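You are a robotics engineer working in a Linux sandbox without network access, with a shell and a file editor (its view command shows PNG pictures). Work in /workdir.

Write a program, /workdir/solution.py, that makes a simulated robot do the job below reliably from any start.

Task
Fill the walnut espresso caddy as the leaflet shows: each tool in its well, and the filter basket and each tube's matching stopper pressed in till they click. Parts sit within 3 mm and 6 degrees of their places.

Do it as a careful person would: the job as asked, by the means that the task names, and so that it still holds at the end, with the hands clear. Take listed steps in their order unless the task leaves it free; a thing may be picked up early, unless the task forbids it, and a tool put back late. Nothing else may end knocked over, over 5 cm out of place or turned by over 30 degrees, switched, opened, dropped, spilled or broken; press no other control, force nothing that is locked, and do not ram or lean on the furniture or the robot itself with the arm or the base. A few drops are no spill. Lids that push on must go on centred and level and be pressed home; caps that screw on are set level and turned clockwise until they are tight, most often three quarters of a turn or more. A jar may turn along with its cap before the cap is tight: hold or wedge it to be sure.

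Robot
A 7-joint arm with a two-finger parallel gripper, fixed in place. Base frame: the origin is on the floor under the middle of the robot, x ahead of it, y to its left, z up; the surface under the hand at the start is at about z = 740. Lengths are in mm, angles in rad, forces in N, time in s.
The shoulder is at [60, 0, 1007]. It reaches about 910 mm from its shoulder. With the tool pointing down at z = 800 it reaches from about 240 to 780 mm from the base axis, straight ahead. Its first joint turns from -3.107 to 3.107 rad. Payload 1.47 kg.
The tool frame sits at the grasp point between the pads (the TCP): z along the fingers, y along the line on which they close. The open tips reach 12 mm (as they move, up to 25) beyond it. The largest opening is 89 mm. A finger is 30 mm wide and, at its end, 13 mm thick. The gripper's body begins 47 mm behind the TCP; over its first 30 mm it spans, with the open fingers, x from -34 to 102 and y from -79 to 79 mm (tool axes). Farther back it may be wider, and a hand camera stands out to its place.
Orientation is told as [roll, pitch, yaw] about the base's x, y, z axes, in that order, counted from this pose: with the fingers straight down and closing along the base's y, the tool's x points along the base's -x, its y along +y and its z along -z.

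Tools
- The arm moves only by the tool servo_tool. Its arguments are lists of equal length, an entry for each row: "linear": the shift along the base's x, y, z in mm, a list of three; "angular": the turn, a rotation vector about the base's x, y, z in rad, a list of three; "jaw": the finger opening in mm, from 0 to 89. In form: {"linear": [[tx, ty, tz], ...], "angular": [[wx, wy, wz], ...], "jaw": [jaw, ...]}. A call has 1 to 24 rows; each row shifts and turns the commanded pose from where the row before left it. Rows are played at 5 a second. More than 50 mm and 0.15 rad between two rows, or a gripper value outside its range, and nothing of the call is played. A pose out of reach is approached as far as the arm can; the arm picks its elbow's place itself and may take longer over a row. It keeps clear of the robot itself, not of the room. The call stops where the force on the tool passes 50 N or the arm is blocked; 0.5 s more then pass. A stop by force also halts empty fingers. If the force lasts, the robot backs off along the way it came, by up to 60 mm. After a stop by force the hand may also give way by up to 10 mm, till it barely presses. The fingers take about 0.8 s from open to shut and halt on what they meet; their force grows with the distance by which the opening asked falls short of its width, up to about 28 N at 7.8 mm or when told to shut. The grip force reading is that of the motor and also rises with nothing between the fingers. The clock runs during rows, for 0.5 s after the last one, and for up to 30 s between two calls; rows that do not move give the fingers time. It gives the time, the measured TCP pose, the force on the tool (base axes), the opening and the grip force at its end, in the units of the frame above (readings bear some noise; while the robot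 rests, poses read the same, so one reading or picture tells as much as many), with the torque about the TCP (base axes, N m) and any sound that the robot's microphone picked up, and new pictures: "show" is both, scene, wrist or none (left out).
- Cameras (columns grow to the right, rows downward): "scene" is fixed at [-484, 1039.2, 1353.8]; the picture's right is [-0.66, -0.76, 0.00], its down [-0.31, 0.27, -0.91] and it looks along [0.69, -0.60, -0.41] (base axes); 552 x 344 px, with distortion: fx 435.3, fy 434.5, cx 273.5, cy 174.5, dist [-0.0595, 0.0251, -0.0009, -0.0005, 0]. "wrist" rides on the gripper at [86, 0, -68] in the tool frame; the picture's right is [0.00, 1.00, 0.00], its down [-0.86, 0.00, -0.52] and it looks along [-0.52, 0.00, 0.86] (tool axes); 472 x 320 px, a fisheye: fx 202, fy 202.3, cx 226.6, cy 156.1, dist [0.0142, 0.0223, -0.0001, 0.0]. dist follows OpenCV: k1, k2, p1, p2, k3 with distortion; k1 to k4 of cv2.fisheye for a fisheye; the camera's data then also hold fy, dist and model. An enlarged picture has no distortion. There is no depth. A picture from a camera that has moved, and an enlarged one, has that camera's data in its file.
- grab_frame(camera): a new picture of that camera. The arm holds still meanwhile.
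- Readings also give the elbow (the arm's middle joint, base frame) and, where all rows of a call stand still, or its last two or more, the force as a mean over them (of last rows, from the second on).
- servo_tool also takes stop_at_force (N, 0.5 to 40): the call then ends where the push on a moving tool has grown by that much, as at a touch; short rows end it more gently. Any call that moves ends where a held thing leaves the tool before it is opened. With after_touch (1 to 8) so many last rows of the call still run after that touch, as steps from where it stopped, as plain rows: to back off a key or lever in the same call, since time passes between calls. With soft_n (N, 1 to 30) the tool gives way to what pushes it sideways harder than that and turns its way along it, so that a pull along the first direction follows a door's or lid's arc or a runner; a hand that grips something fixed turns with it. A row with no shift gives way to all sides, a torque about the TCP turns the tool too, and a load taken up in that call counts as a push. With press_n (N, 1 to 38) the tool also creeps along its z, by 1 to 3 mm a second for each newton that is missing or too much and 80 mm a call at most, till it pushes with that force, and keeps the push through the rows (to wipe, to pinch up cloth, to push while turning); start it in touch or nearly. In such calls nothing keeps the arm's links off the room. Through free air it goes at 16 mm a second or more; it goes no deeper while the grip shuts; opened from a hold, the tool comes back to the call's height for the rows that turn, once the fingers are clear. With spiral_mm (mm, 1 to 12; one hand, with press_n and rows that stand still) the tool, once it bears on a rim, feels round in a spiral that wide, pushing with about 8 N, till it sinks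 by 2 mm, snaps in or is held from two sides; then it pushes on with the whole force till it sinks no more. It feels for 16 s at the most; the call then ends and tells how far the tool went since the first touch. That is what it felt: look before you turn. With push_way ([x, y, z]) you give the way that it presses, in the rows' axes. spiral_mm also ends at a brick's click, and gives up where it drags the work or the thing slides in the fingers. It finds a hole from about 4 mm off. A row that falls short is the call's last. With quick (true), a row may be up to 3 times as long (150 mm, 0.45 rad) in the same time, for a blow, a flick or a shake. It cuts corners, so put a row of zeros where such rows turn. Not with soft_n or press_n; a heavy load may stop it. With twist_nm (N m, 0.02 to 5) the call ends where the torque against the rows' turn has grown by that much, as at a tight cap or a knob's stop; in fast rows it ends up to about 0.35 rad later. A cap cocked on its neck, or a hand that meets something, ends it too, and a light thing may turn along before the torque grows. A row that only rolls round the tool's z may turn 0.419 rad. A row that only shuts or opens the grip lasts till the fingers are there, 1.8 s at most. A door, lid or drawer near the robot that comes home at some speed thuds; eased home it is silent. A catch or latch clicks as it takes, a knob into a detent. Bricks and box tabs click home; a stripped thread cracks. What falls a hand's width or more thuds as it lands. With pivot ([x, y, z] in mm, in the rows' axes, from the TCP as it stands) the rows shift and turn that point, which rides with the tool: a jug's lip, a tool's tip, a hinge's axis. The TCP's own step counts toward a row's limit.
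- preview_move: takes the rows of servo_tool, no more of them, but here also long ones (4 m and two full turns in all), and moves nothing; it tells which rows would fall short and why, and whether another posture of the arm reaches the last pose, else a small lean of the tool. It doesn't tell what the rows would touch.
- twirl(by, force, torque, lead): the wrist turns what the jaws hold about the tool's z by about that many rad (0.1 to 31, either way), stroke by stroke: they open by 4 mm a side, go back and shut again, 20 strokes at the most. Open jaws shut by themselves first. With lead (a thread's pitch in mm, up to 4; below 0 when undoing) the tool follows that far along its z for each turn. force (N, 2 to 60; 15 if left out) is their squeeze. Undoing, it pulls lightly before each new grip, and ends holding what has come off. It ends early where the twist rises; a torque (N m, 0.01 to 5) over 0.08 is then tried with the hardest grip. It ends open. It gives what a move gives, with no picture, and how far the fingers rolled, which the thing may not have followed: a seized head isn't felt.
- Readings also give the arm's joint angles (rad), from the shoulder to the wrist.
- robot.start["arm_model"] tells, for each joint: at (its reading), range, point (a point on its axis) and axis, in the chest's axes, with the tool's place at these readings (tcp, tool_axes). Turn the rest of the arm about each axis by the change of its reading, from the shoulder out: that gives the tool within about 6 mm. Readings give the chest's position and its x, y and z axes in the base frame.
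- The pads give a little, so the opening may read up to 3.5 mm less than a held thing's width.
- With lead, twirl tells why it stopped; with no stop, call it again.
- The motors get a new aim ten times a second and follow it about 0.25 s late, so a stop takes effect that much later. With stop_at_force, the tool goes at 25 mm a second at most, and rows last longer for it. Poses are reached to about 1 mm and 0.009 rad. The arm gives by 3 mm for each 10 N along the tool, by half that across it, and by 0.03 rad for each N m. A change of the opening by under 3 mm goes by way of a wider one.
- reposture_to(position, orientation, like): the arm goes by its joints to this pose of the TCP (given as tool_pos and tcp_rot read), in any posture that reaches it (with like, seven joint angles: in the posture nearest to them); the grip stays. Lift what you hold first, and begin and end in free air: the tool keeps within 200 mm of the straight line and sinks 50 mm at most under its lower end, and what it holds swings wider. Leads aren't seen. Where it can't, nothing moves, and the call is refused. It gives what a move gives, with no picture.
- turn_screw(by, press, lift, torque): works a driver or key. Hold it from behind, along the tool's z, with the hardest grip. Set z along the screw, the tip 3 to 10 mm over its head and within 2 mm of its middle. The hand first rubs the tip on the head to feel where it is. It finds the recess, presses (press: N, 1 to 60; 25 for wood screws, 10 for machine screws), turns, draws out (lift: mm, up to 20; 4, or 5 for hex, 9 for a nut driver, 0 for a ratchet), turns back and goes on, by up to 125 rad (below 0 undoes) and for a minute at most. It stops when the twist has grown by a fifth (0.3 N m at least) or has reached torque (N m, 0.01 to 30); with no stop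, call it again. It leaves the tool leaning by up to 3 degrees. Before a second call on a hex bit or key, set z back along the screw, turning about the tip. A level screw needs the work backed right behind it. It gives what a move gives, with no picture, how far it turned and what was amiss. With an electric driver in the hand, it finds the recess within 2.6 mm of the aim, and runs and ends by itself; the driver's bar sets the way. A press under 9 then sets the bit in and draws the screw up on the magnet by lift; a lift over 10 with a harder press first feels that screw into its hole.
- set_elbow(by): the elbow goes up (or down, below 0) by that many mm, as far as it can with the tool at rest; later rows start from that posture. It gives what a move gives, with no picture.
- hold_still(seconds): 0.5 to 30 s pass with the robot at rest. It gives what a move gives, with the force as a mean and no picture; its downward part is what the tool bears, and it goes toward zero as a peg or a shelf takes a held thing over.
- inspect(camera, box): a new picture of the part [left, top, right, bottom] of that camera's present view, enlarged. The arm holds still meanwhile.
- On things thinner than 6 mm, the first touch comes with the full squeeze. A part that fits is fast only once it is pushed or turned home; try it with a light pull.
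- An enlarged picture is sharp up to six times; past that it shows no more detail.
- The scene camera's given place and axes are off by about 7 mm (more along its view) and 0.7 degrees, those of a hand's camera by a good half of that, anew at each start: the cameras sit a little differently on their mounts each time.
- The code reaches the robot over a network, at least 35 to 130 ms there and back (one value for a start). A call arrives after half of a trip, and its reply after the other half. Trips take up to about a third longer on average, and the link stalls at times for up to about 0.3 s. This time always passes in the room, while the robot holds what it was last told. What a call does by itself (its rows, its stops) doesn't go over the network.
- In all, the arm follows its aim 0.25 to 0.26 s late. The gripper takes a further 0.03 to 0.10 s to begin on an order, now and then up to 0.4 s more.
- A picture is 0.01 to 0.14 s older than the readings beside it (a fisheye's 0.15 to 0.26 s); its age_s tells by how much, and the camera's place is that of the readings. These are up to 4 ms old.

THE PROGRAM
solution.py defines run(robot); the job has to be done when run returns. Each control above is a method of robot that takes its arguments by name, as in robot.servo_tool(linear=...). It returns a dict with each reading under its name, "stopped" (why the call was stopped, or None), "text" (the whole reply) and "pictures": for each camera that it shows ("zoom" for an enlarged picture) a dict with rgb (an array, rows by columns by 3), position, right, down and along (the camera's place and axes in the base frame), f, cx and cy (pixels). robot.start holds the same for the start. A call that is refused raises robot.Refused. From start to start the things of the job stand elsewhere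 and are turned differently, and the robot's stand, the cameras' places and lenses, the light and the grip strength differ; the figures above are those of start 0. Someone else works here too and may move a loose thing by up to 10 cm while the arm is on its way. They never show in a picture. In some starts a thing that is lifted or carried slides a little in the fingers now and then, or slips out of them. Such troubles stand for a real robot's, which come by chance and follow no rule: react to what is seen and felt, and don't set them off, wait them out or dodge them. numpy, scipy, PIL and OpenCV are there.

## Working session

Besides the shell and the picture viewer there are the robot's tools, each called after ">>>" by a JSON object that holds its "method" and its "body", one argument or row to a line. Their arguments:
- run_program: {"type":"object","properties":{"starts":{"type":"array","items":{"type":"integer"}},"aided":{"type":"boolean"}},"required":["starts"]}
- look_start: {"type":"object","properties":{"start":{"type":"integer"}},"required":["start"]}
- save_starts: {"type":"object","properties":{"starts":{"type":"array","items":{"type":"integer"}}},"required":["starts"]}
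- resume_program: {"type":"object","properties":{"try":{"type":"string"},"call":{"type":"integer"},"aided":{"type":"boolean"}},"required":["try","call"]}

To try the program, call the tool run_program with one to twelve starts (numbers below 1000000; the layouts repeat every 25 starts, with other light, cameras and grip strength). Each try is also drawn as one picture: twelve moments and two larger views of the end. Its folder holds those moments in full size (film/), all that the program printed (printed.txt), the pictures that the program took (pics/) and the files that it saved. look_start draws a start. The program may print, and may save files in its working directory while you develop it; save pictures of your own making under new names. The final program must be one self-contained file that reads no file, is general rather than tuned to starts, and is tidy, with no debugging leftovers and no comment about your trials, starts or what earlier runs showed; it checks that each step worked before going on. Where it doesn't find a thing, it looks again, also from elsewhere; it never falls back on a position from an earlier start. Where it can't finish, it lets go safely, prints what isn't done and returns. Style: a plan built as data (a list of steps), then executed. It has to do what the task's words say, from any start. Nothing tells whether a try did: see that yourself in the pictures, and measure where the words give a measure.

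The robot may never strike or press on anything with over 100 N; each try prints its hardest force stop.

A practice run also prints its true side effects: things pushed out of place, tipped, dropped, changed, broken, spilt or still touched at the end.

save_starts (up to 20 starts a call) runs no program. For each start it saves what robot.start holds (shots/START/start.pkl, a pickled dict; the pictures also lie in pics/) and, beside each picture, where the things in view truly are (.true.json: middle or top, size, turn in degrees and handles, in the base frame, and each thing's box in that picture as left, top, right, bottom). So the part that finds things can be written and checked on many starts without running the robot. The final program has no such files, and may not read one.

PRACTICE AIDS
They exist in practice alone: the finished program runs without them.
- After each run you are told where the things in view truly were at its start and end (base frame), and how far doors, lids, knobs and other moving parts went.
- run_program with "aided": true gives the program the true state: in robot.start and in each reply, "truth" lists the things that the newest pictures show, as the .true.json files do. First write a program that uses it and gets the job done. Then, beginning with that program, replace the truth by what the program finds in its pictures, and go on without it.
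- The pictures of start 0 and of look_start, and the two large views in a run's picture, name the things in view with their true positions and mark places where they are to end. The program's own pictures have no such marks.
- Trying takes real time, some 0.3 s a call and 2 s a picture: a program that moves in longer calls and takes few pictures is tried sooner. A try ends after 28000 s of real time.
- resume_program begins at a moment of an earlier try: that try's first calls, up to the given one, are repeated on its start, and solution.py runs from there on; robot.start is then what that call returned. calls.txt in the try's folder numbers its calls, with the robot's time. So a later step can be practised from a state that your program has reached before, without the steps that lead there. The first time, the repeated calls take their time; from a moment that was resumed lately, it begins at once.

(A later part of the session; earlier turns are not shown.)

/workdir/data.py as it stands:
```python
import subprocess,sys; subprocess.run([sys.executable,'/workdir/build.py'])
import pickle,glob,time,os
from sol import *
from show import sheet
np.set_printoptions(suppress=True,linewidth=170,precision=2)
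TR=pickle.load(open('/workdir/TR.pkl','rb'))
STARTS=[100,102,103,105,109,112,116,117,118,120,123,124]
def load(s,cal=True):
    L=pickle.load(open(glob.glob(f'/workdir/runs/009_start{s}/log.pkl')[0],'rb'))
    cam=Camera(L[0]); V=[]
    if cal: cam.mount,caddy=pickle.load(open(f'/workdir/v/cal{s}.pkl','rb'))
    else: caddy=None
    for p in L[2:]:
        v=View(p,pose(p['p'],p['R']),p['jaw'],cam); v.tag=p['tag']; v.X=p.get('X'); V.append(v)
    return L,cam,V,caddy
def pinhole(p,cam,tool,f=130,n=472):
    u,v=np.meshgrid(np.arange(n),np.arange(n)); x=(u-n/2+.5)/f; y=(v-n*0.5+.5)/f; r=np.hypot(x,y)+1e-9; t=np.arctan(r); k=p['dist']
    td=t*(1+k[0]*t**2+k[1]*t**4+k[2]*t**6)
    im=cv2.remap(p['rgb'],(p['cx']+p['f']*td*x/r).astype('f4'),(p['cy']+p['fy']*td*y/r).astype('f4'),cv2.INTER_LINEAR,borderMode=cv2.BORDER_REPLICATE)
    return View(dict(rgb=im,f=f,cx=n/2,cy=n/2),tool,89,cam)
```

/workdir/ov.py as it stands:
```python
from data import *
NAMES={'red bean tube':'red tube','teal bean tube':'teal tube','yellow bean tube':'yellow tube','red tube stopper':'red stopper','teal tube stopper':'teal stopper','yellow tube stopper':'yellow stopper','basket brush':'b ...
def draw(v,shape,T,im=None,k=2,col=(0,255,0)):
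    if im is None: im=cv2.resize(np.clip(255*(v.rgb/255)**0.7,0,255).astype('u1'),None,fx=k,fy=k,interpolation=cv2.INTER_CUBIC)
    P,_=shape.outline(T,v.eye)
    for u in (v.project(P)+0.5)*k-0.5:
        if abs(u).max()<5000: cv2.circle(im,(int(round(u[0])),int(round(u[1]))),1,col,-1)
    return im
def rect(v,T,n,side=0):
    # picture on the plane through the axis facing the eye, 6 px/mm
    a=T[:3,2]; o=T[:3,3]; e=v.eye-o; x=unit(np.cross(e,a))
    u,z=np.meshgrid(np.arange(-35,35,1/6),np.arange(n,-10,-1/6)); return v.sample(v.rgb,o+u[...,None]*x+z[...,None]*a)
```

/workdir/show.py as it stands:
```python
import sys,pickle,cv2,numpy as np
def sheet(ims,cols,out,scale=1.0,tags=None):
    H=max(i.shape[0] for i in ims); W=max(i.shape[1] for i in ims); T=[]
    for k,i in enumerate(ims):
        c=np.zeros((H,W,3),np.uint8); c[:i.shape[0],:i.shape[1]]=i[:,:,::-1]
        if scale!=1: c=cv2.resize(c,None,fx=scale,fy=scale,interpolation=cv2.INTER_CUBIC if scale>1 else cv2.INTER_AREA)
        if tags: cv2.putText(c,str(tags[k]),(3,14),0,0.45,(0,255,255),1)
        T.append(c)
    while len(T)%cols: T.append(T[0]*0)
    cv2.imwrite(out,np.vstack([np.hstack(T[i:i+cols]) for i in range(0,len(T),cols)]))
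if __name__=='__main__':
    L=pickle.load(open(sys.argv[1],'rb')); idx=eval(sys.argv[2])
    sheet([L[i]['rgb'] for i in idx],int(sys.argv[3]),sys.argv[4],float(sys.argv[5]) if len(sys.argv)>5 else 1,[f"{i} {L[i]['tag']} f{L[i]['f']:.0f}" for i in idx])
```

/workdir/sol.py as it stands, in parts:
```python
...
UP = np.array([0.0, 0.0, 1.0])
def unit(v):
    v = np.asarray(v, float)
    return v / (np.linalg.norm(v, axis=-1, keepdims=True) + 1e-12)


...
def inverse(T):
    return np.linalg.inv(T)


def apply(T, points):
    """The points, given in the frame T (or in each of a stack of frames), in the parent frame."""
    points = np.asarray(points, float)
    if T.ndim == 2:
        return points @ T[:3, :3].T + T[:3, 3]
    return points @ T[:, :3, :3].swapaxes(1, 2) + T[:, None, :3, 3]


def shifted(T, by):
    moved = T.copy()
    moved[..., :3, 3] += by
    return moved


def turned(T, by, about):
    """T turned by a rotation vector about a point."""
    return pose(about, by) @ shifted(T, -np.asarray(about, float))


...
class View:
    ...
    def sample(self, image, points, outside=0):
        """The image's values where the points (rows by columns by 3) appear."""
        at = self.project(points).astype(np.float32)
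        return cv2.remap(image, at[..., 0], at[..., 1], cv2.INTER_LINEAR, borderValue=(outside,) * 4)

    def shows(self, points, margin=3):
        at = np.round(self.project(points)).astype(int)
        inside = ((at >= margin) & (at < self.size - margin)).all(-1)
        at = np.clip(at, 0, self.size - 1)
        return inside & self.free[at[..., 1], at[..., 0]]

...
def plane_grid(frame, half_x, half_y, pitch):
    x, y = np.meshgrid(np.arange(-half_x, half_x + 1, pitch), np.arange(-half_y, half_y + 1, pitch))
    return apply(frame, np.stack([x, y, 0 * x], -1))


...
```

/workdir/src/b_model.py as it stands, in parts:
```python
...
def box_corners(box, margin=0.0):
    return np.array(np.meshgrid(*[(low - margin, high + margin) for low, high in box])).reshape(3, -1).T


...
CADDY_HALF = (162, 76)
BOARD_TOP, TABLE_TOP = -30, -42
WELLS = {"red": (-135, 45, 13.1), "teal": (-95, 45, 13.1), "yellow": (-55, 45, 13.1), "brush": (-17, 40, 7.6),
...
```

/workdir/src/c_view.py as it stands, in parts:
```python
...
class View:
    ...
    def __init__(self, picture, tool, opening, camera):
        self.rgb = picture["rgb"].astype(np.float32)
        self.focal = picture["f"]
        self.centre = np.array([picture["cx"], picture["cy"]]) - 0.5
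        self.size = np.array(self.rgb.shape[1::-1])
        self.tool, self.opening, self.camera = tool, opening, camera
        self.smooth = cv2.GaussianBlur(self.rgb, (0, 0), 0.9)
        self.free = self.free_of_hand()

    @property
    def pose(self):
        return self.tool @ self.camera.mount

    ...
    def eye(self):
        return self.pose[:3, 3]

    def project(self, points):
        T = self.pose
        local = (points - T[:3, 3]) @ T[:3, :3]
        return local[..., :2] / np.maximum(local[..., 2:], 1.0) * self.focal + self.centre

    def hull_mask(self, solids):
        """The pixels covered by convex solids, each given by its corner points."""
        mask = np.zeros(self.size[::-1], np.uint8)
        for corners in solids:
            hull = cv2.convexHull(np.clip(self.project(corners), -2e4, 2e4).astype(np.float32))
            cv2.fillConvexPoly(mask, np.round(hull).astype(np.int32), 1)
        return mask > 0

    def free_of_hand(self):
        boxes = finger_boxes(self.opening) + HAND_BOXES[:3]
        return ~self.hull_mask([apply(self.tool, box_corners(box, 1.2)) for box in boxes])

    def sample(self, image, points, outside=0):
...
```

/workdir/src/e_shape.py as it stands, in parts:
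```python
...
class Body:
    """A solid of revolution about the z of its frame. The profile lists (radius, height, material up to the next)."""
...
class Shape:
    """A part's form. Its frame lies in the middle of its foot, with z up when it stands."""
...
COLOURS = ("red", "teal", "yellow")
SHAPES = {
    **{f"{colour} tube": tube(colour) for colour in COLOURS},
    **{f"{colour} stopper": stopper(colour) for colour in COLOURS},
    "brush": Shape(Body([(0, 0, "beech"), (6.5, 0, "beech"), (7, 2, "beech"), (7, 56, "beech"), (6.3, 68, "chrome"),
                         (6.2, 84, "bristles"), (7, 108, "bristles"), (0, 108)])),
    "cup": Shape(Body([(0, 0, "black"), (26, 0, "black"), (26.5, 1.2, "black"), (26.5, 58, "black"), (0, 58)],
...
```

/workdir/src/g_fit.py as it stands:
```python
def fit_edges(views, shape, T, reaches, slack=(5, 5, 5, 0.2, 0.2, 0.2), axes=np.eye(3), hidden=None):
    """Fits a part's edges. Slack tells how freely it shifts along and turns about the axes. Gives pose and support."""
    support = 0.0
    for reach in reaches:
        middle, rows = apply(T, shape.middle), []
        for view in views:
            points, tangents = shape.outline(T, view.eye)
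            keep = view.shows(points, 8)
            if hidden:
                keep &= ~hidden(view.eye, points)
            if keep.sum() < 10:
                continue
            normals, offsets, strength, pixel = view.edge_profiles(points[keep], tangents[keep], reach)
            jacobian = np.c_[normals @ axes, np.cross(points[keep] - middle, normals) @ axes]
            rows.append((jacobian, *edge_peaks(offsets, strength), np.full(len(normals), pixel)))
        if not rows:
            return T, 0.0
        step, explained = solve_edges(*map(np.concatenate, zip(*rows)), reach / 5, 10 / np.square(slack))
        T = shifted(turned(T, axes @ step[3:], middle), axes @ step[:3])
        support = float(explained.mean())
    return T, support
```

View /workdir/v/a.png

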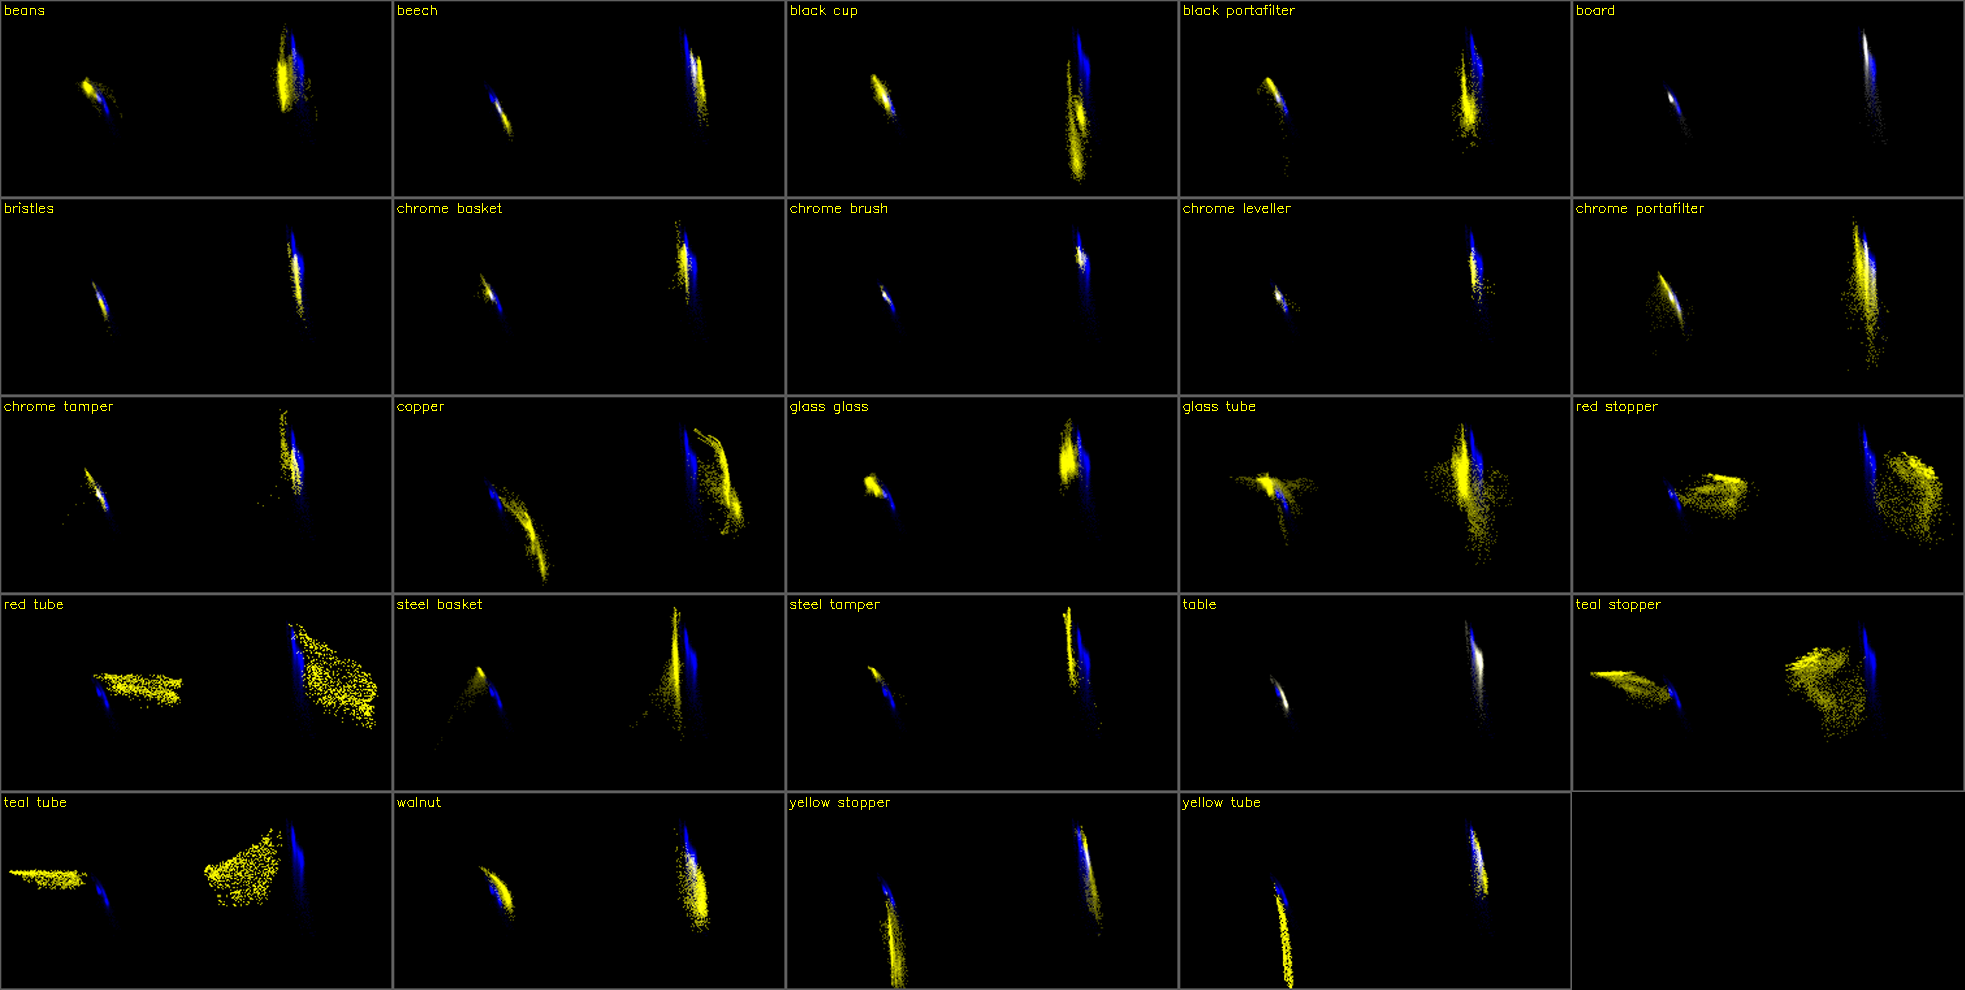

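```bash
cd /workdir && cat > t7.py <<'EOF'
from ov import *
S=pickle.load(open('v/col.pkl','rb'))
def feat(c,w):
    l=np.log(c/w*150+10); return np.c_[l[:,0]-l[:,1],l[:,2]-l[:,1],l.mean(1)-np.log(160)]
F={m:np.vstack([feat(c,w) for s,w,c in v]) for m,v in S.items()}
G={'board':['board'],'table':['table'],'red':['red stopper','red tube'],'teal':['teal stopper','teal tube'],'yellow':['yellow stopper','yellow tube'],'beans':['beans'],'glass':['glass glass'],'black':['black cup','black portafilter'],'walnut':['walnut'],'copper':['copper'],'steel':['steel basket','steel tamper'],'beech':['beech'],'bristles':['bristles']}
P=[]
for s in STARTS:
    L,cam,V,C=load(s); w=[w for s2,w,c in S['board'] if s2==s][0]
    for v in V:
        if v.tag!='survey': continue
        g=apply(C,np.stack(np.broadcast_arrays(*np.meshgrid(np.arange(-300,-100,4.),np.arange(350,420,4.)),0.),-1)); c=v.sample(v.smooth,g)[v.shows(g)]; f=feat(c,w); P.append(f[(f[:,2]>-0.05)&(f[:,1]>0.08)])
F['paper']=np.vstack(P); G['paper']=['paper']
for m,k in G.items():
    f=np.vstack([F[x] for x in k]); mu=np.median(f,0); Cv=np.cov(f.T)
    for i in range(30):
        d=((f-mu)@np.linalg.inv(Cv)*(f-mu)).sum(1); w=(8+3)/(8+d); mu=w@f/w.sum(); Cv=((f-mu).T*w)@(f-mu)/len(f)
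    Cv=Cv+np.diag([0.012,0.015,0.08])**2; sd=np.sqrt(np.diag(Cv)); R=Cv/np.outer(sd,sd)
    print('    "%s": ((%.2f, %.2f, %.2f), (%.3f, %.3f, %.2f), (%.1f, %.1f, %.1f)),'%(m,*mu,*sd,R[0,1]*.95,R[0,2]*.95,R[1,2]*.95))
for s in range(25):
    for f in glob.glob(f'shots/{s}/pics/*.true.json')[:2]:
        import json
        J=json.load(open(f)); J=J if isinstance(J,list) else J.get('things',J)
        for t in J:
            if isinstance(t,dict) and ('leaf' in t['name'] or 'shirt' in t['name']) and s<4: print(s,t)
EOF
python3 t7.py; python3 -c "
import pickle
from show import *
sheet([pickle.load(open(f'shots/{s}/start.pkl','rb'))['pictures']['scene']['rgb'] for s in (9,5,16)],3,'v/a.png',1.15)"
```

```text
    "board": ((0.00, 0.00, -0.01), (0.018, 0.028, 0.17), (-0.4, -0.4, 0.3)),
    "table": ((0.09, -0.10, -0.37), (0.028, 0.067, 0.17), (-0.8, -0.4, 0.4)),
    "red": ((0.70, 0.12, -0.70), (0.195, 0.112, 0.37), (0.0, -0.3, 0.8)),
    "teal": ((-0.68, 0.21, -0.54), (0.205, 0.076, 0.32), (-0.6, -0.2, 0.7)),
    "yellow": ((0.11, -0.77, -0.36), (0.044, 0.254, 0.36), (-0.6, -0.8, 0.5)),
    "beans": ((-0.14, 0.15, -0.67), (0.039, 0.047, 0.25), (-0.6, -0.2, 0.4)),
    "glass": ((-0.16, 0.12, -0.31), (0.051, 0.059, 0.18), (-0.6, 0.1, -0.1)),
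    "black": ((-0.05, 0.10, -1.37), (0.057, 0.110, 0.44), (-0.8, -0.3, 0.3)),
    "walnut": ((0.16, -0.01, -1.03), (0.067, 0.108, 0.32), (-0.8, -0.5, 0.6)),
    "copper": ((0.53, -0.53, -0.75), (0.086, 0.204, 0.43), (-0.9, -0.7, 0.7)),
    "steel": ((-0.14, 0.27, -0.27), (0.026, 0.042, 0.40), (-0.3, -0.2, 0.5)),
    "beech": ((0.16, -0.24, -0.51), (0.043, 0.082, 0.25), (-0.8, -0.5, 0.6)),
    "bristles": ((0.04, -0.09, -0.58), (0.028, 0.064, 0.27), (-0.8, -0.6, 0.7)),
    "paper": ((-0.11, 0.21, 0.25), (0.016, 0.019, 0.11), (-0.2, 0.1, 0.0)),
```

View /workdir/v/a.png

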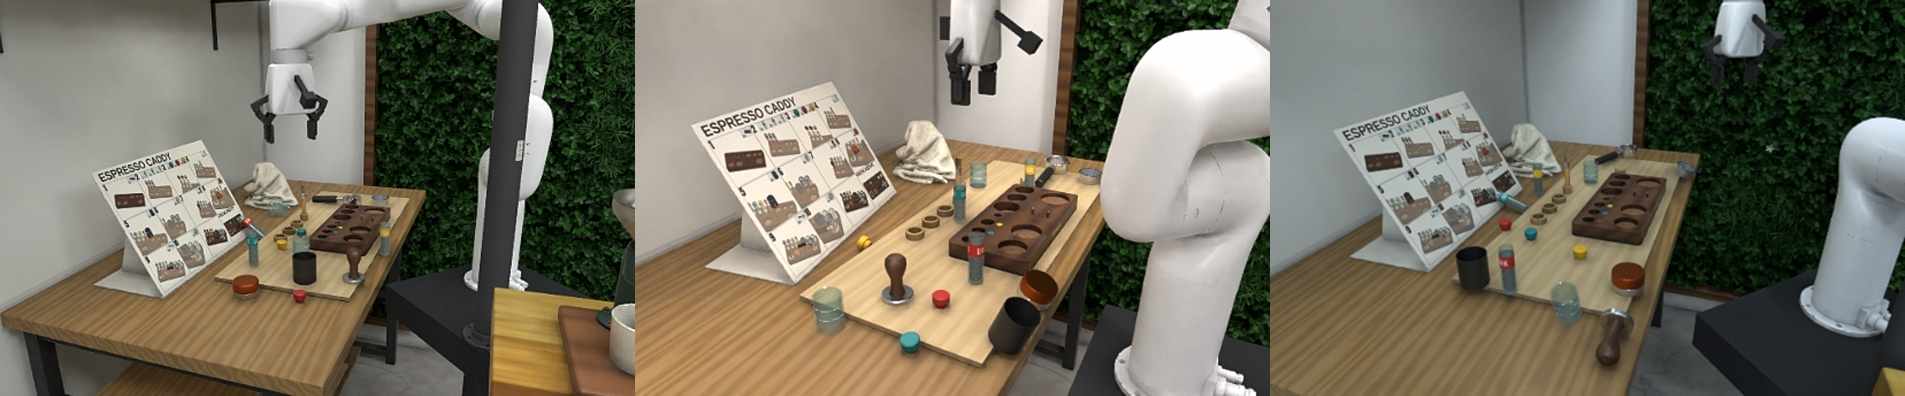

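```bash
cd /workdir && sed -i 's/BOARD_TOP, TABLE_TOP = -30, -42/BOARD_MIDDLE, BOARD_HALF = (0, 62), (380, 160)\nBOARD_TOP, TABLE_TOP, TABLE_FRONT = -29.6, -41.6, -135/' src/b_model.py && python3 - <<'EOF'
s=open('src/b_model.py').read()
s=s.rstrip()+'''


def caddy_block(caddy):
    return apply(caddy, box_corners([(-half, half) for half in CADDY_HALF] + [(BOARD_TOP, 0)]))


def ground(caddy, points):
    """The height of the caddy, the board or the table under the points."""
    flat = (points[..., :2] - caddy[:2, 3]) @ caddy[:2, :2]
    on_board, on_caddy = (abs(flat - BOARD_MIDDLE) < BOARD_HALF).all(-1), (abs(flat) < CADDY_HALF).all(-1)
    return caddy[2, 3] + np.where(on_caddy, 0, np.where(on_board, BOARD_TOP, TABLE_TOP))


'''
open('src/b_model.py','w').write(s)
s=open('src/e_shape.py').read()
s=s.rstrip()+'''
CLOTH = Shape(Body([(0, 0, "paper"), (85, 0, "paper"), (60, 50, "paper"), (25, 110, "paper"), (0, 110)]))


class Sheet:
    """The leaflet's face. Its frame lies in the middle of its lower edge, with y toward its back."""
    half_width, length, lean = 210, 297, 0.47
    slope = np.array([0, np.sin(lean), np.cos(lean)])
    middle, reach = np.zeros(3), 210

    def __init__(self):
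        self.points = self.at(*np.mgrid[-206:207:8, 3:60:8].reshape(2, -1))
        self.normals = np.tile(np.cross((64, 0, 0), self.slope), (len(self.points), 1))
        self.materials = np.full(len(self.points), "paper")
        self.hull = self.at(*np.array([(-1, 1, -1, 1), (0, 0, 1, 1)]) * [[self.half_width], [self.length]])

    def at(self, across, up):
        return np.outer(across, (1, 0, 0)) + np.outer(up, self.slope)

    def outline(self, T, _eye):
        across, up = np.arange(-200, 201, 8), np.arange(5, 150, 8)
        points = np.vstack([self.at(across, 0 * across)] + [self.at(0 * up + side * self.half_width, up) for side in (-1, 1)])
        tangents = np.array([(1, 0, 0)] * len(across) + [self.slope] * 2 * len(up))
        return apply(T, points), tangents @ T[:3, :3].T


LEAFLET = Sheet()


'''
open('src/e_shape.py','w').write(s)
s=open('src/c_view.py').read()
s=s.replace('''        self.free = self.free_of_hand()
''','''        self.free = self.free_of_hand()
        self.likeness = None
''')
open('src/c_view.py','w').write(s)
EOF
cat > src/f_colour.py <<'EOF'
# ---------------------------------------------------------------------------------------------------- finding the parts

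# Mean, spread and correlations of log(red / green), log(blue / green) and log(brightness), relative to the board.
MATERIALS = {
    "board": ((0.00, 0.00, -0.01), (0.02, 0.03, 0.18), (-0.4, -0.4, 0.3)),
    "table": ((0.09, -0.10, -0.37), (0.03, 0.07, 0.18), (-0.8, -0.4, 0.4)),
    "red": ((0.70, 0.12, -0.70), (0.20, 0.11, 0.37), (0.0, -0.3, 0.7)),
    "teal": ((-0.68, 0.21, -0.54), (0.20, 0.08, 0.32), (-0.6, -0.2, 0.7)),
    "yellow": ((0.11, -0.77, -0.36), (0.05, 0.25, 0.36), (-0.6, -0.7, 0.5)),
    "beans": ((-0.14, 0.15, -0.67), (0.04, 0.05, 0.25), (-0.6, -0.2, 0.4)),
    "glass": ((-0.16, 0.12, -0.31), (0.05, 0.06, 0.20), (-0.6, 0.1, -0.1)),
    "black": ((-0.05, 0.10, -1.40), (0.06, 0.11, 0.44), (-0.8, -0.3, 0.3)),
    "walnut": ((0.16, -0.01, -1.03), (0.07, 0.11, 0.32), (-0.8, -0.5, 0.6)),
    "copper": ((0.53, -0.53, -0.75), (0.09, 0.20, 0.45), (-0.8, -0.7, 0.7)),
    "steel": ((-0.14, 0.27, -0.27), (0.03, 0.04, 0.40), (-0.3, -0.2, 0.5)),
    "beech": ((0.16, -0.24, -0.51), (0.04, 0.08, 0.25), (-0.8, -0.5, 0.6)),
    "bristles": ((0.04, -0.09, -0.58), (0.03, 0.06, 0.27), (-0.7, -0.6, 0.7)),
    "paper": ((-0.10, 0.18, 0.15), (0.025, 0.05, 0.22), (-0.6, -0.3, 0.3)),
}
LAYERS = {material: index for index, material in enumerate([*MATERIALS, "chrome"])}


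def board_colour(views, caddy):
    grid = plane_grid(shifted(caddy @ pose((*BOARD_MIDDLE, 0)), UP * BOARD_TOP), *np.subtract(BOARD_HALF, 10), 8)
    bare = ground(caddy, grid) < caddy[2, 3]
    return np.median(np.vstack([view.sample(view.smooth, grid)[view.shows(grid) & bare] for view in views]), axis=0)


def likeness(view):
    """For each material and pixel: from 1 where it looks like that material to -1 where it looks like another."""
    if view.likeness is None:
        level = np.log(view.smooth * (150 / view.camera.white) + 10)
        colour = np.dstack([level[..., 0] - level[..., 1], level[..., 2] - level[..., 1], level.mean(2) - np.log(160)])
        density = []
        for mean, spread, (a, b, c) in MATERIALS.values():
            root = np.linalg.cholesky(np.outer(spread, spread) * [[1, a, b], [a, 1, c], [b, c, 1]])
            distance = np.square((colour - np.float32(mean)) @ np.linalg.inv(root).T.astype(np.float32)).sum(2)
            density.append((1 + distance / 5) ** -4 / np.float32(np.diag(root).prod()))
        density = np.array(density)
        rivals = density[:2].sum(0) + 0.1 * (density[2:].sum(0) - density) + 0.05
        view.likeness = np.vstack([(density - abs(rivals)) / (density + abs(rivals)), 0 * density[:1]]) * view.free
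    return view.likeness


class Evidence:
    """What some views say about the materials at any place. A match counts for little where no wood lies behind it."""

    def __init__(self, views, caddy, clutter=(), explained=()):
        self.views, self.layers = views, []
        table = apply(caddy, box_corners([(-650, 520), (TABLE_FRONT, 520), (TABLE_TOP, TABLE_TOP)]))
        for view in views:
            trust = np.where(view.hull_mask([table]) & ~view.hull_mask(clutter), 1, 0.25).astype(np.float32)
            self.layers.append(np.minimum(likeness(view), likeness(view) * trust))
        self.explain(explained)

    def explain(self, solids):
        """Lets the pixels of these solids no longer speak for anything else."""
        for view, layers in zip(self.views, self.layers):
            covered = view.hull_mask(solids)
            layers[:, covered] = np.minimum(layers[:, covered], 0)

    def peaks(self, material, radius, caddy, region, count):
        """The places in the region (x and y ranges about the caddy) most like a ball of this material."""
        (left, right), (front, back) = region
        x, y, z = np.meshgrid(np.arange(left, right, 4), np.arange(front, back, 4), np.arange(TABLE_TOP + 10, 50, 8))
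        grid = apply(caddy, np.stack([x, y, z], -1))
        flat = grid.reshape(len(grid), -1, 3)
        total, seen = 0, 0.7
        for view, layers in zip(self.views, self.layers):
            blur = 0.5 * radius * view.focal / (view.eye[2] - caddy[2, 3])
            values = view.sample(cv2.GaussianBlur(layers[LAYERS[material]], (0, 0), blur), flat)
            total, seen = total + values, seen + (values != 0)
        score, found = (total / seen).reshape(x.shape), []
        while len(found) < count and score.max() > -0.25:
            found.append(grid[np.unravel_index(score.argmax(), score.shape)])
            score[np.linalg.norm((grid - found[-1])[..., :2], axis=-1) < 2 * radius + 12] = -1
        return found

    def score(self, shape, poses, count=200):
        """For a stack of poses: the evidence summed over the part's area in all views, and that area."""
        pick = np.random.default_rng(0).permutation(np.flatnonzero(shape.materials != "chrome"))[:count]
        layer = np.array([LAYERS[material] for material in shape.materials[pick]])
        points, normals = apply(poses, shape.points[pick]), shape.normals[pick] @ poses[:, :3, :3].swapaxes(1, 2)
        total, area = np.zeros(len(poses)), np.zeros(len(poses))
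        for view, layers in zip(self.views, self.layers):
            at = np.round(view.project(points)).astype(int)
            inside = ((at >= 0) & (at < view.size)).all(-1)
            if inside.any():
                facing = np.maximum((normals * unit(view.eye - points)).sum(-1), 0) * inside
                column, row = np.moveaxis(np.clip(at, 0, view.size - 1), -1, 0)
                total += (layers[layer, row, column] * facing).sum(1)
                area += (view.free[row, column] * facing).sum(1)
        return total, area

    def climb(self, shape, T, spread, turning, rest=lambda poses: poses, rounds=9):
        """Improves a pose by trying random neighbours, ever closer. Gives the pose and its mean evidence."""
        random = np.random.default_rng(0)
        for scale in 0.75 ** np.arange(rounds):
            steps = random.normal(size=(50, 6)) * scale * np.r_[spread, spread, 0, turning]
            steps[0] = 0
            poses = np.tile(T, (len(steps), 1, 1))
            poses[:, :3, :3] = Rotation.from_rotvec(steps[:, 3:]).as_matrix() @ T[:3, :3]
            poses[:, :3, 3] = apply(T, shape.middle) + steps[:, :3] - poses[:, :3, :3] @ shape.middle
            poses = rest(poses)
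            total, area = self.score(shape, poses)
            T = poses[total.argmax()]
        return T, total.max() / (area[total.argmax()] + 1e-6)


EOF
cat >> src/g_fit.py <<'EOF'
def resting(shape, caddy, poses):
    """The poses, each lowered or raised till the part touches the ground."""
    points = apply(poses, np.vstack([shape.hull, shape.points[::4]]))
    return shifted(poses, np.outer((ground(caddy, points) - points[..., 2]).max(1), UP))


def attitudes(shape):
    """Rotations that sample the ways in which a part may rest."""
    if shape.round:
        turns = [(0, tilt, heading) for tilt in (0, 20, 40, 60, 78, 95, 120, 160, 180)
                 for heading in np.linspace(0, 360, 1 + int(23 * np.sin(np.radians(tilt))), endpoint=False)]
    else:
        turns = [(roll, -5, heading) for roll in (0, 180) for heading in range(0, 360, 8)]
    return Rotation.from_euler("xyz", turns, degrees=True).as_matrix()


def landmark(shape):
    """The material that best gives a part away, and the middle and the size of its patch."""
    material = next(m for m in (*COLOURS, "copper", "walnut", "black", "steel", "beech", "glass") if m in shape.materials)
    patch = shape.points[shape.materials == material]
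    return material, patch.mean(0), np.sort(np.ptp(patch, axis=0))[1] / 2


@dataclass
class Sighting:
    pose: np.ndarray
    colour: float
    edges: float

    @property
    def merit(self):
        return self.edges + 0.5 * self.colour


def judge(evidence, shape, T, reaches, **freedom):
    """Fits a part's edges from a rough pose and tells how well its edges and colours then agree with the views."""
    middle = apply(T, shape.middle)
    views = sorted((view for view in evidence.views if view.shows(middle, 15)),
                   key=lambda view: np.linalg.norm(middle - view.eye) / view.focal)[:4]
    T, edges = fit_edges(views, shape, T, reaches, **freedom)
    total, area = evidence.score(shape, T[None])
    return Sighting(T, total[0] / (area[0] + 1e-6), edges * min(len(views) / 2, 1))


def search(evidence, shape, caddy, region, places=4, fits=3):
    """Sightings of a part in a region, the best first."""
    material, patch, radius = landmark(shape)
    turns, rough = attitudes(shape), []
    for place in evidence.peaks(material, radius, caddy, region, places):
        poses = np.tile(np.eye(4), (len(turns), 1, 1))
        poses[:, :3, :3], poses[:, :3, 3] = turns, place - turns @ patch
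        poses = resting(shape, caddy, poses)
        total = evidence.score(shape, poses)[0]
        for _ in range(2):
            seed = poses[total.argmax()]
            total[abs(np.einsum("nij,ij->n", poses[:, :3, 2:] if shape.round else poses[:, :3, :1],
                                seed[:3, 2:] if shape.round else seed[:3, :1])) > 0.8] = -np.inf
            turning = (0.2, 0.2, 0.2) if shape.round else (0.05, 0.05, 0.1)
            rough.append(evidence.climb(shape, seed, 6, turning, lambda tried: resting(shape, caddy, tried)))
    distinct = []
    for T, colour in sorted(rough, key=lambda found: -found[1]):
        if colour > -0.2 and all(gap(shape, T, other) > 6 for other in distinct):
            distinct.append(T)
    sightings = [max((judge(evidence, shape, U, (5, 3, 2)) for U in (T, flipped(shape, T))), key=lambda s: s.merit)
                 for T in distinct[:fits]]
    return sorted(sightings, key=lambda sighting: -sighting.merit)


def flipped(shape, T):
    return T @ turned(np.eye(4), (np.pi, 0, 0), shape.middle)


def gap(shape, A, B):
    """How far apart two poses of a part are, at the worst of its ends."""
    ends = np.array([(0, 0, 0), (0, 0, shape.height)] if shape.round else shape.hull)
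    return np.linalg.norm(apply(A, ends) - apply(B, ends), axis=1).max()


def find_scenery(views, caddy):
    """The poses of the leaflet and the cloth, which stand behind the board; None for one that is not seen."""
    evidence, found = Evidence(views, caddy, [caddy_block(caddy)]), []
    for shape, headings in ((LEAFLET, np.arange(-0.6, 0.61, 0.1)), (CLOTH, [0])):
        poses = np.array([caddy @ pose((x, y, TABLE_TOP), UP * heading) for heading in headings
                          for x in range(-450, 451, 30) for y in range(230, 460, 15)])
        T, colour = evidence.climb(shape, poses[evidence.score(shape, poses)[0].argmax()], 15, (0, 0, 0.06))
        if shape is LEAFLET:
            T = fit_edges(views, shape, T, (12, 8, 4), slack=(20, 20, 1e-3, 1e-5, 1e-5, 0.1))[0]
        found.append(T if colour > -0.1 else None)
        evidence.explain([apply(T, shape.hull)])
    return found


EOF
python3 - <<'EOF'
s=open('/workdir/src/c_view.py').read()
s=s.replace('''        for corners in solids:
            hull = cv2.convexHull(np.clip(self.project(corners), -2e4, 2e4).astype(np.float32))
            cv2.fillConvexPoly(mask, np.round(hull).astype(np.int32), 1)
''','''        for corners in solids:
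            depth = (corners - self.eye) @ self.pose[:3, 2] - 15
            ahead, behind = corners[depth > 0], corners[depth <= 0]
            share = depth[depth > 0, None] / (depth[depth > 0, None] - depth[depth <= 0])
            cut = ahead[:, None] + share[..., None] * (behind - ahead[:, None])
            if len(ahead):
                hull = cv2.convexHull(self.project(np.vstack([ahead, *cut])).astype(np.float32))
                cv2.fillConvexPoly(mask, np.round(hull).astype(np.int32), 1)
''')
open('/workdir/src/c_view.py','w').write(s)
EOF
cat > t8.py <<'EOF'
from ov import *
ALL=pickle.load(open('v/all.pkl','rb'))
for s in eval(sys.argv[1]):
    L,cam,V,C=load(s); V=[v for v in V if v.tag in('cal','survey')]; cam.white=board_colour(V,C).astype('f4'); t=time.time()
    lf,cl=find_scenery(V,C); f=lambda T: None if T is None else ((inverse(C)@T)[:2,3].round(),round(np.degrees(np.arctan2(*(inverse(C)@T)[1::-1,0]))))
    print('START',s,f(lf),f(cl),round(time.time()-t,1))
    E=Evidence(V,C,[caddy_block(C)]+[apply(T,sh.hull) for T,sh in((lf,LEAFLET),(cl,CLOTH)) if T is not None])
    for n,sh in SHAPES.items():
        R=search(E,sh,C,((-560,480),(-150,400)),places=5 if n=='glass' else 4,fits=5 if n=='glass' else 3)
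        print('  %-15s'%n,' | '.join('%5.1f c%.2f e%.2f'%(min(gap(sh,r.pose,T) for m,T in ALL[s] if m==n),r.colour,r.edges) for r in R))
    print(round(time.time()-t,1))
EOF
export OMP_NUM_THREADS=1 OPENBLAS_NUM_THREADS=1; python3 t8.py [109] > v/o1.txt 2>&1 & sleep 2; python3 t8.py [116] > v/o2.txt 2>&1; wait; cat v/o1.txt v/o2.txt
```

```text
START 109 (array([-271.,  322.]), 6) (array([234., 343.]), 12) 16.7
  red tube          1.0 c0.63 e0.74 | 647.5 c0.05 e0.08 | 666.5 c0.09 e0.00
  teal tube         1.8 c0.48 e0.52 | 435.4 c0.05 e0.08 | 447.2 c0.09 e0.00
  yellow tube     432.8 c-0.01 e0.23 | 474.4 c0.05 e0.08 | 496.9 c0.09 e0.00
  red stopper       3.1 c0.56 e0.63 |   9.8 c0.61 e0.55 | 425.8 c0.00 e0.39
  teal stopper      1.9 c0.89 e0.53
  yellow stopper    2.7 c0.97 e0.65
  brush             2.0 c0.29 e0.49
  cup               1.4 c0.64 e0.44 |   1.4 c0.62 e0.44 | 191.9 c0.19 e0.10
  glass             2.7 c0.77 e0.68 |   2.5 c0.80 e0.45 |  37.5 c0.64 e0.30 | 244.4 c0.16 e0.17 | 266.0 c0.28 e0.00
  tamper            1.3 c0.56 e0.52 | 439.3 c0.12 e0.31 | 362.6 c0.23 e0.11
  leveller          3.2 c0.91 e0.60 | 331.0 c0.00 e0.00 | 347.6 c0.00 e0.00
  basket            0.9 c0.75 e0.54 | 151.1 c0.22 e0.26 | 132.4 c0.23 e0.25
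  portafilter       3.9 c0.69 e0.56 |   3.9 c0.69 e0.56 | 252.7 c0.65 e0.29
80.1
START 116 (array([-324.,  339.]), -15) (array([232., 340.]), 11) 16.7
  red tube          1.6 c0.39 e0.59 | 290.4 c0.18 e0.10 | 268.8 c0.24 e0.00
  teal tube         0.6 c0.76 e0.72 |   4.6 c0.73 e0.59 | 600.3 c0.24 e0.00
  yellow tube       2.2 c0.61 e0.64 | 655.5 c0.18 e0.10 | 643.8 c0.24 e0.00
  red stopper       1.1 c0.95 e0.67 |  11.1 c0.89 e0.51 | 491.7 c0.00 e0.00
  teal stopper      0.8 c0.94 e0.56 | 207.1 c0.54 e0.39 | 201.5 c0.16 e0.37
  yellow stopper    2.8 c0.98 e0.62 | 309.0 c0.00 e0.00 | 309.9 c0.00 e0.00
  brush             1.0 c0.42 e0.54 | 392.3 c0.04 e0.37 | 513.3 c0.10 e0.05
  cup              59.7 c0.71 e0.57 |  59.7 c0.67 e0.56 | 329.7 c0.23 e0.21
  glass             1.2 c0.93 e0.57 |   1.2 c0.92 e0.57 |   0.6 c0.87 e0.52 | 290.1 c0.64 e0.00 | 333.8 c0.26 e0.00
  tamper            0.7 c0.65 e0.65 |   7.3 c0.73 e0.41 | 652.0 c0.40 e0.42
  leveller          2.5 c0.87 e0.58 |  54.8 c0.49 e0.16
  basket          580.2 c0.00 e0.21 | 856.1 c0.00 e0.12 | 581.1 c-0.35 e0.10
  portafilter     934.6 c0.39 e0.13 | 782.4 c0.38 e0.12 | 724.3 c0.35 e0.10
79.5
```

```bash
cd /workdir && export OMP_NUM_THREADS=1 OPENBLAS_NUM_THREADS=1; python3 -m cProfile -s tottime t8.py [116] 2>&1 | grep -A16 "Ordered by" | cut -c1-140; cat > t9.py <<'EOF'
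from ov import *
ALL=pickle.load(open('v/all.pkl','rb')); ims=[]
for s,idx in ((116,[4,7,8,10,12,13]),(109,[6,7])):
    L,cam,V,C=load(s); V=[v for v in V if v.tag in('cal','survey')]; cam.white=board_colour(V,C).astype('f4')
    lf,cl=find_scenery(V,C)
    for i in idx:
        v=V[min(i,len(V)-1)]; im=v.rgb.astype('u1').copy()
        for u in v.project(LEAFLET.outline(lf,0)[0]).astype(int): cv2.circle(im,(int(u[0]),int(u[1])),2,(255,0,0),-1)
        for u in v.project(apply(cl,CLOTH.hull)).astype(int): cv2.circle(im,(int(u[0]),int(u[1])),2,(0,0,255),-1)
        ims.append(im)
sheet(ims,4,'v/a.png',1)
EOF
python3 t9.py
```

```text
   Ordered by: internal time

   ncalls  tottime  percall  cumtime  percall filename:lineno(function)
    21682   26.170    0.001   26.397    0.001 sol.py:168(project)
   104798   17.880    0.000   17.880    0.000 {method 'reduce' of 'numpy.ufunc' objects}
     1107   10.493    0.009   48.330    0.044 sol.py:547(score)
       56    3.361    0.060    5.857    0.105 sol.py:497(likeness)
      210    2.994    0.014    2.994    0.014 {GaussianBlur}
    71889    2.388    0.000    7.092    0.000 _linalg.py:2623(norm)
     8256    2.135    0.000    2.251    0.000 _methods.py:98(_clip)
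    38440    1.858    0.000    6.457    0.000 sol.py:18(unit)
     8213    1.507    0.000    1.519    0.000 sol.py:36(apply)
     1008    1.390    0.001    2.301    0.002 sol.py:138(ground)
      672    1.327    0.002    5.905    0.009 sol.py:356(outline)
    21722    1.229    0.000    1.884    0.000 _index_tricks_impl.py:344(__getitem__)
       13    1.107    0.085   14.553    1.119 sol.py:530(peaks)
      672    1.008    0.001    1.172    0.002 sol.py:370(holds)
```

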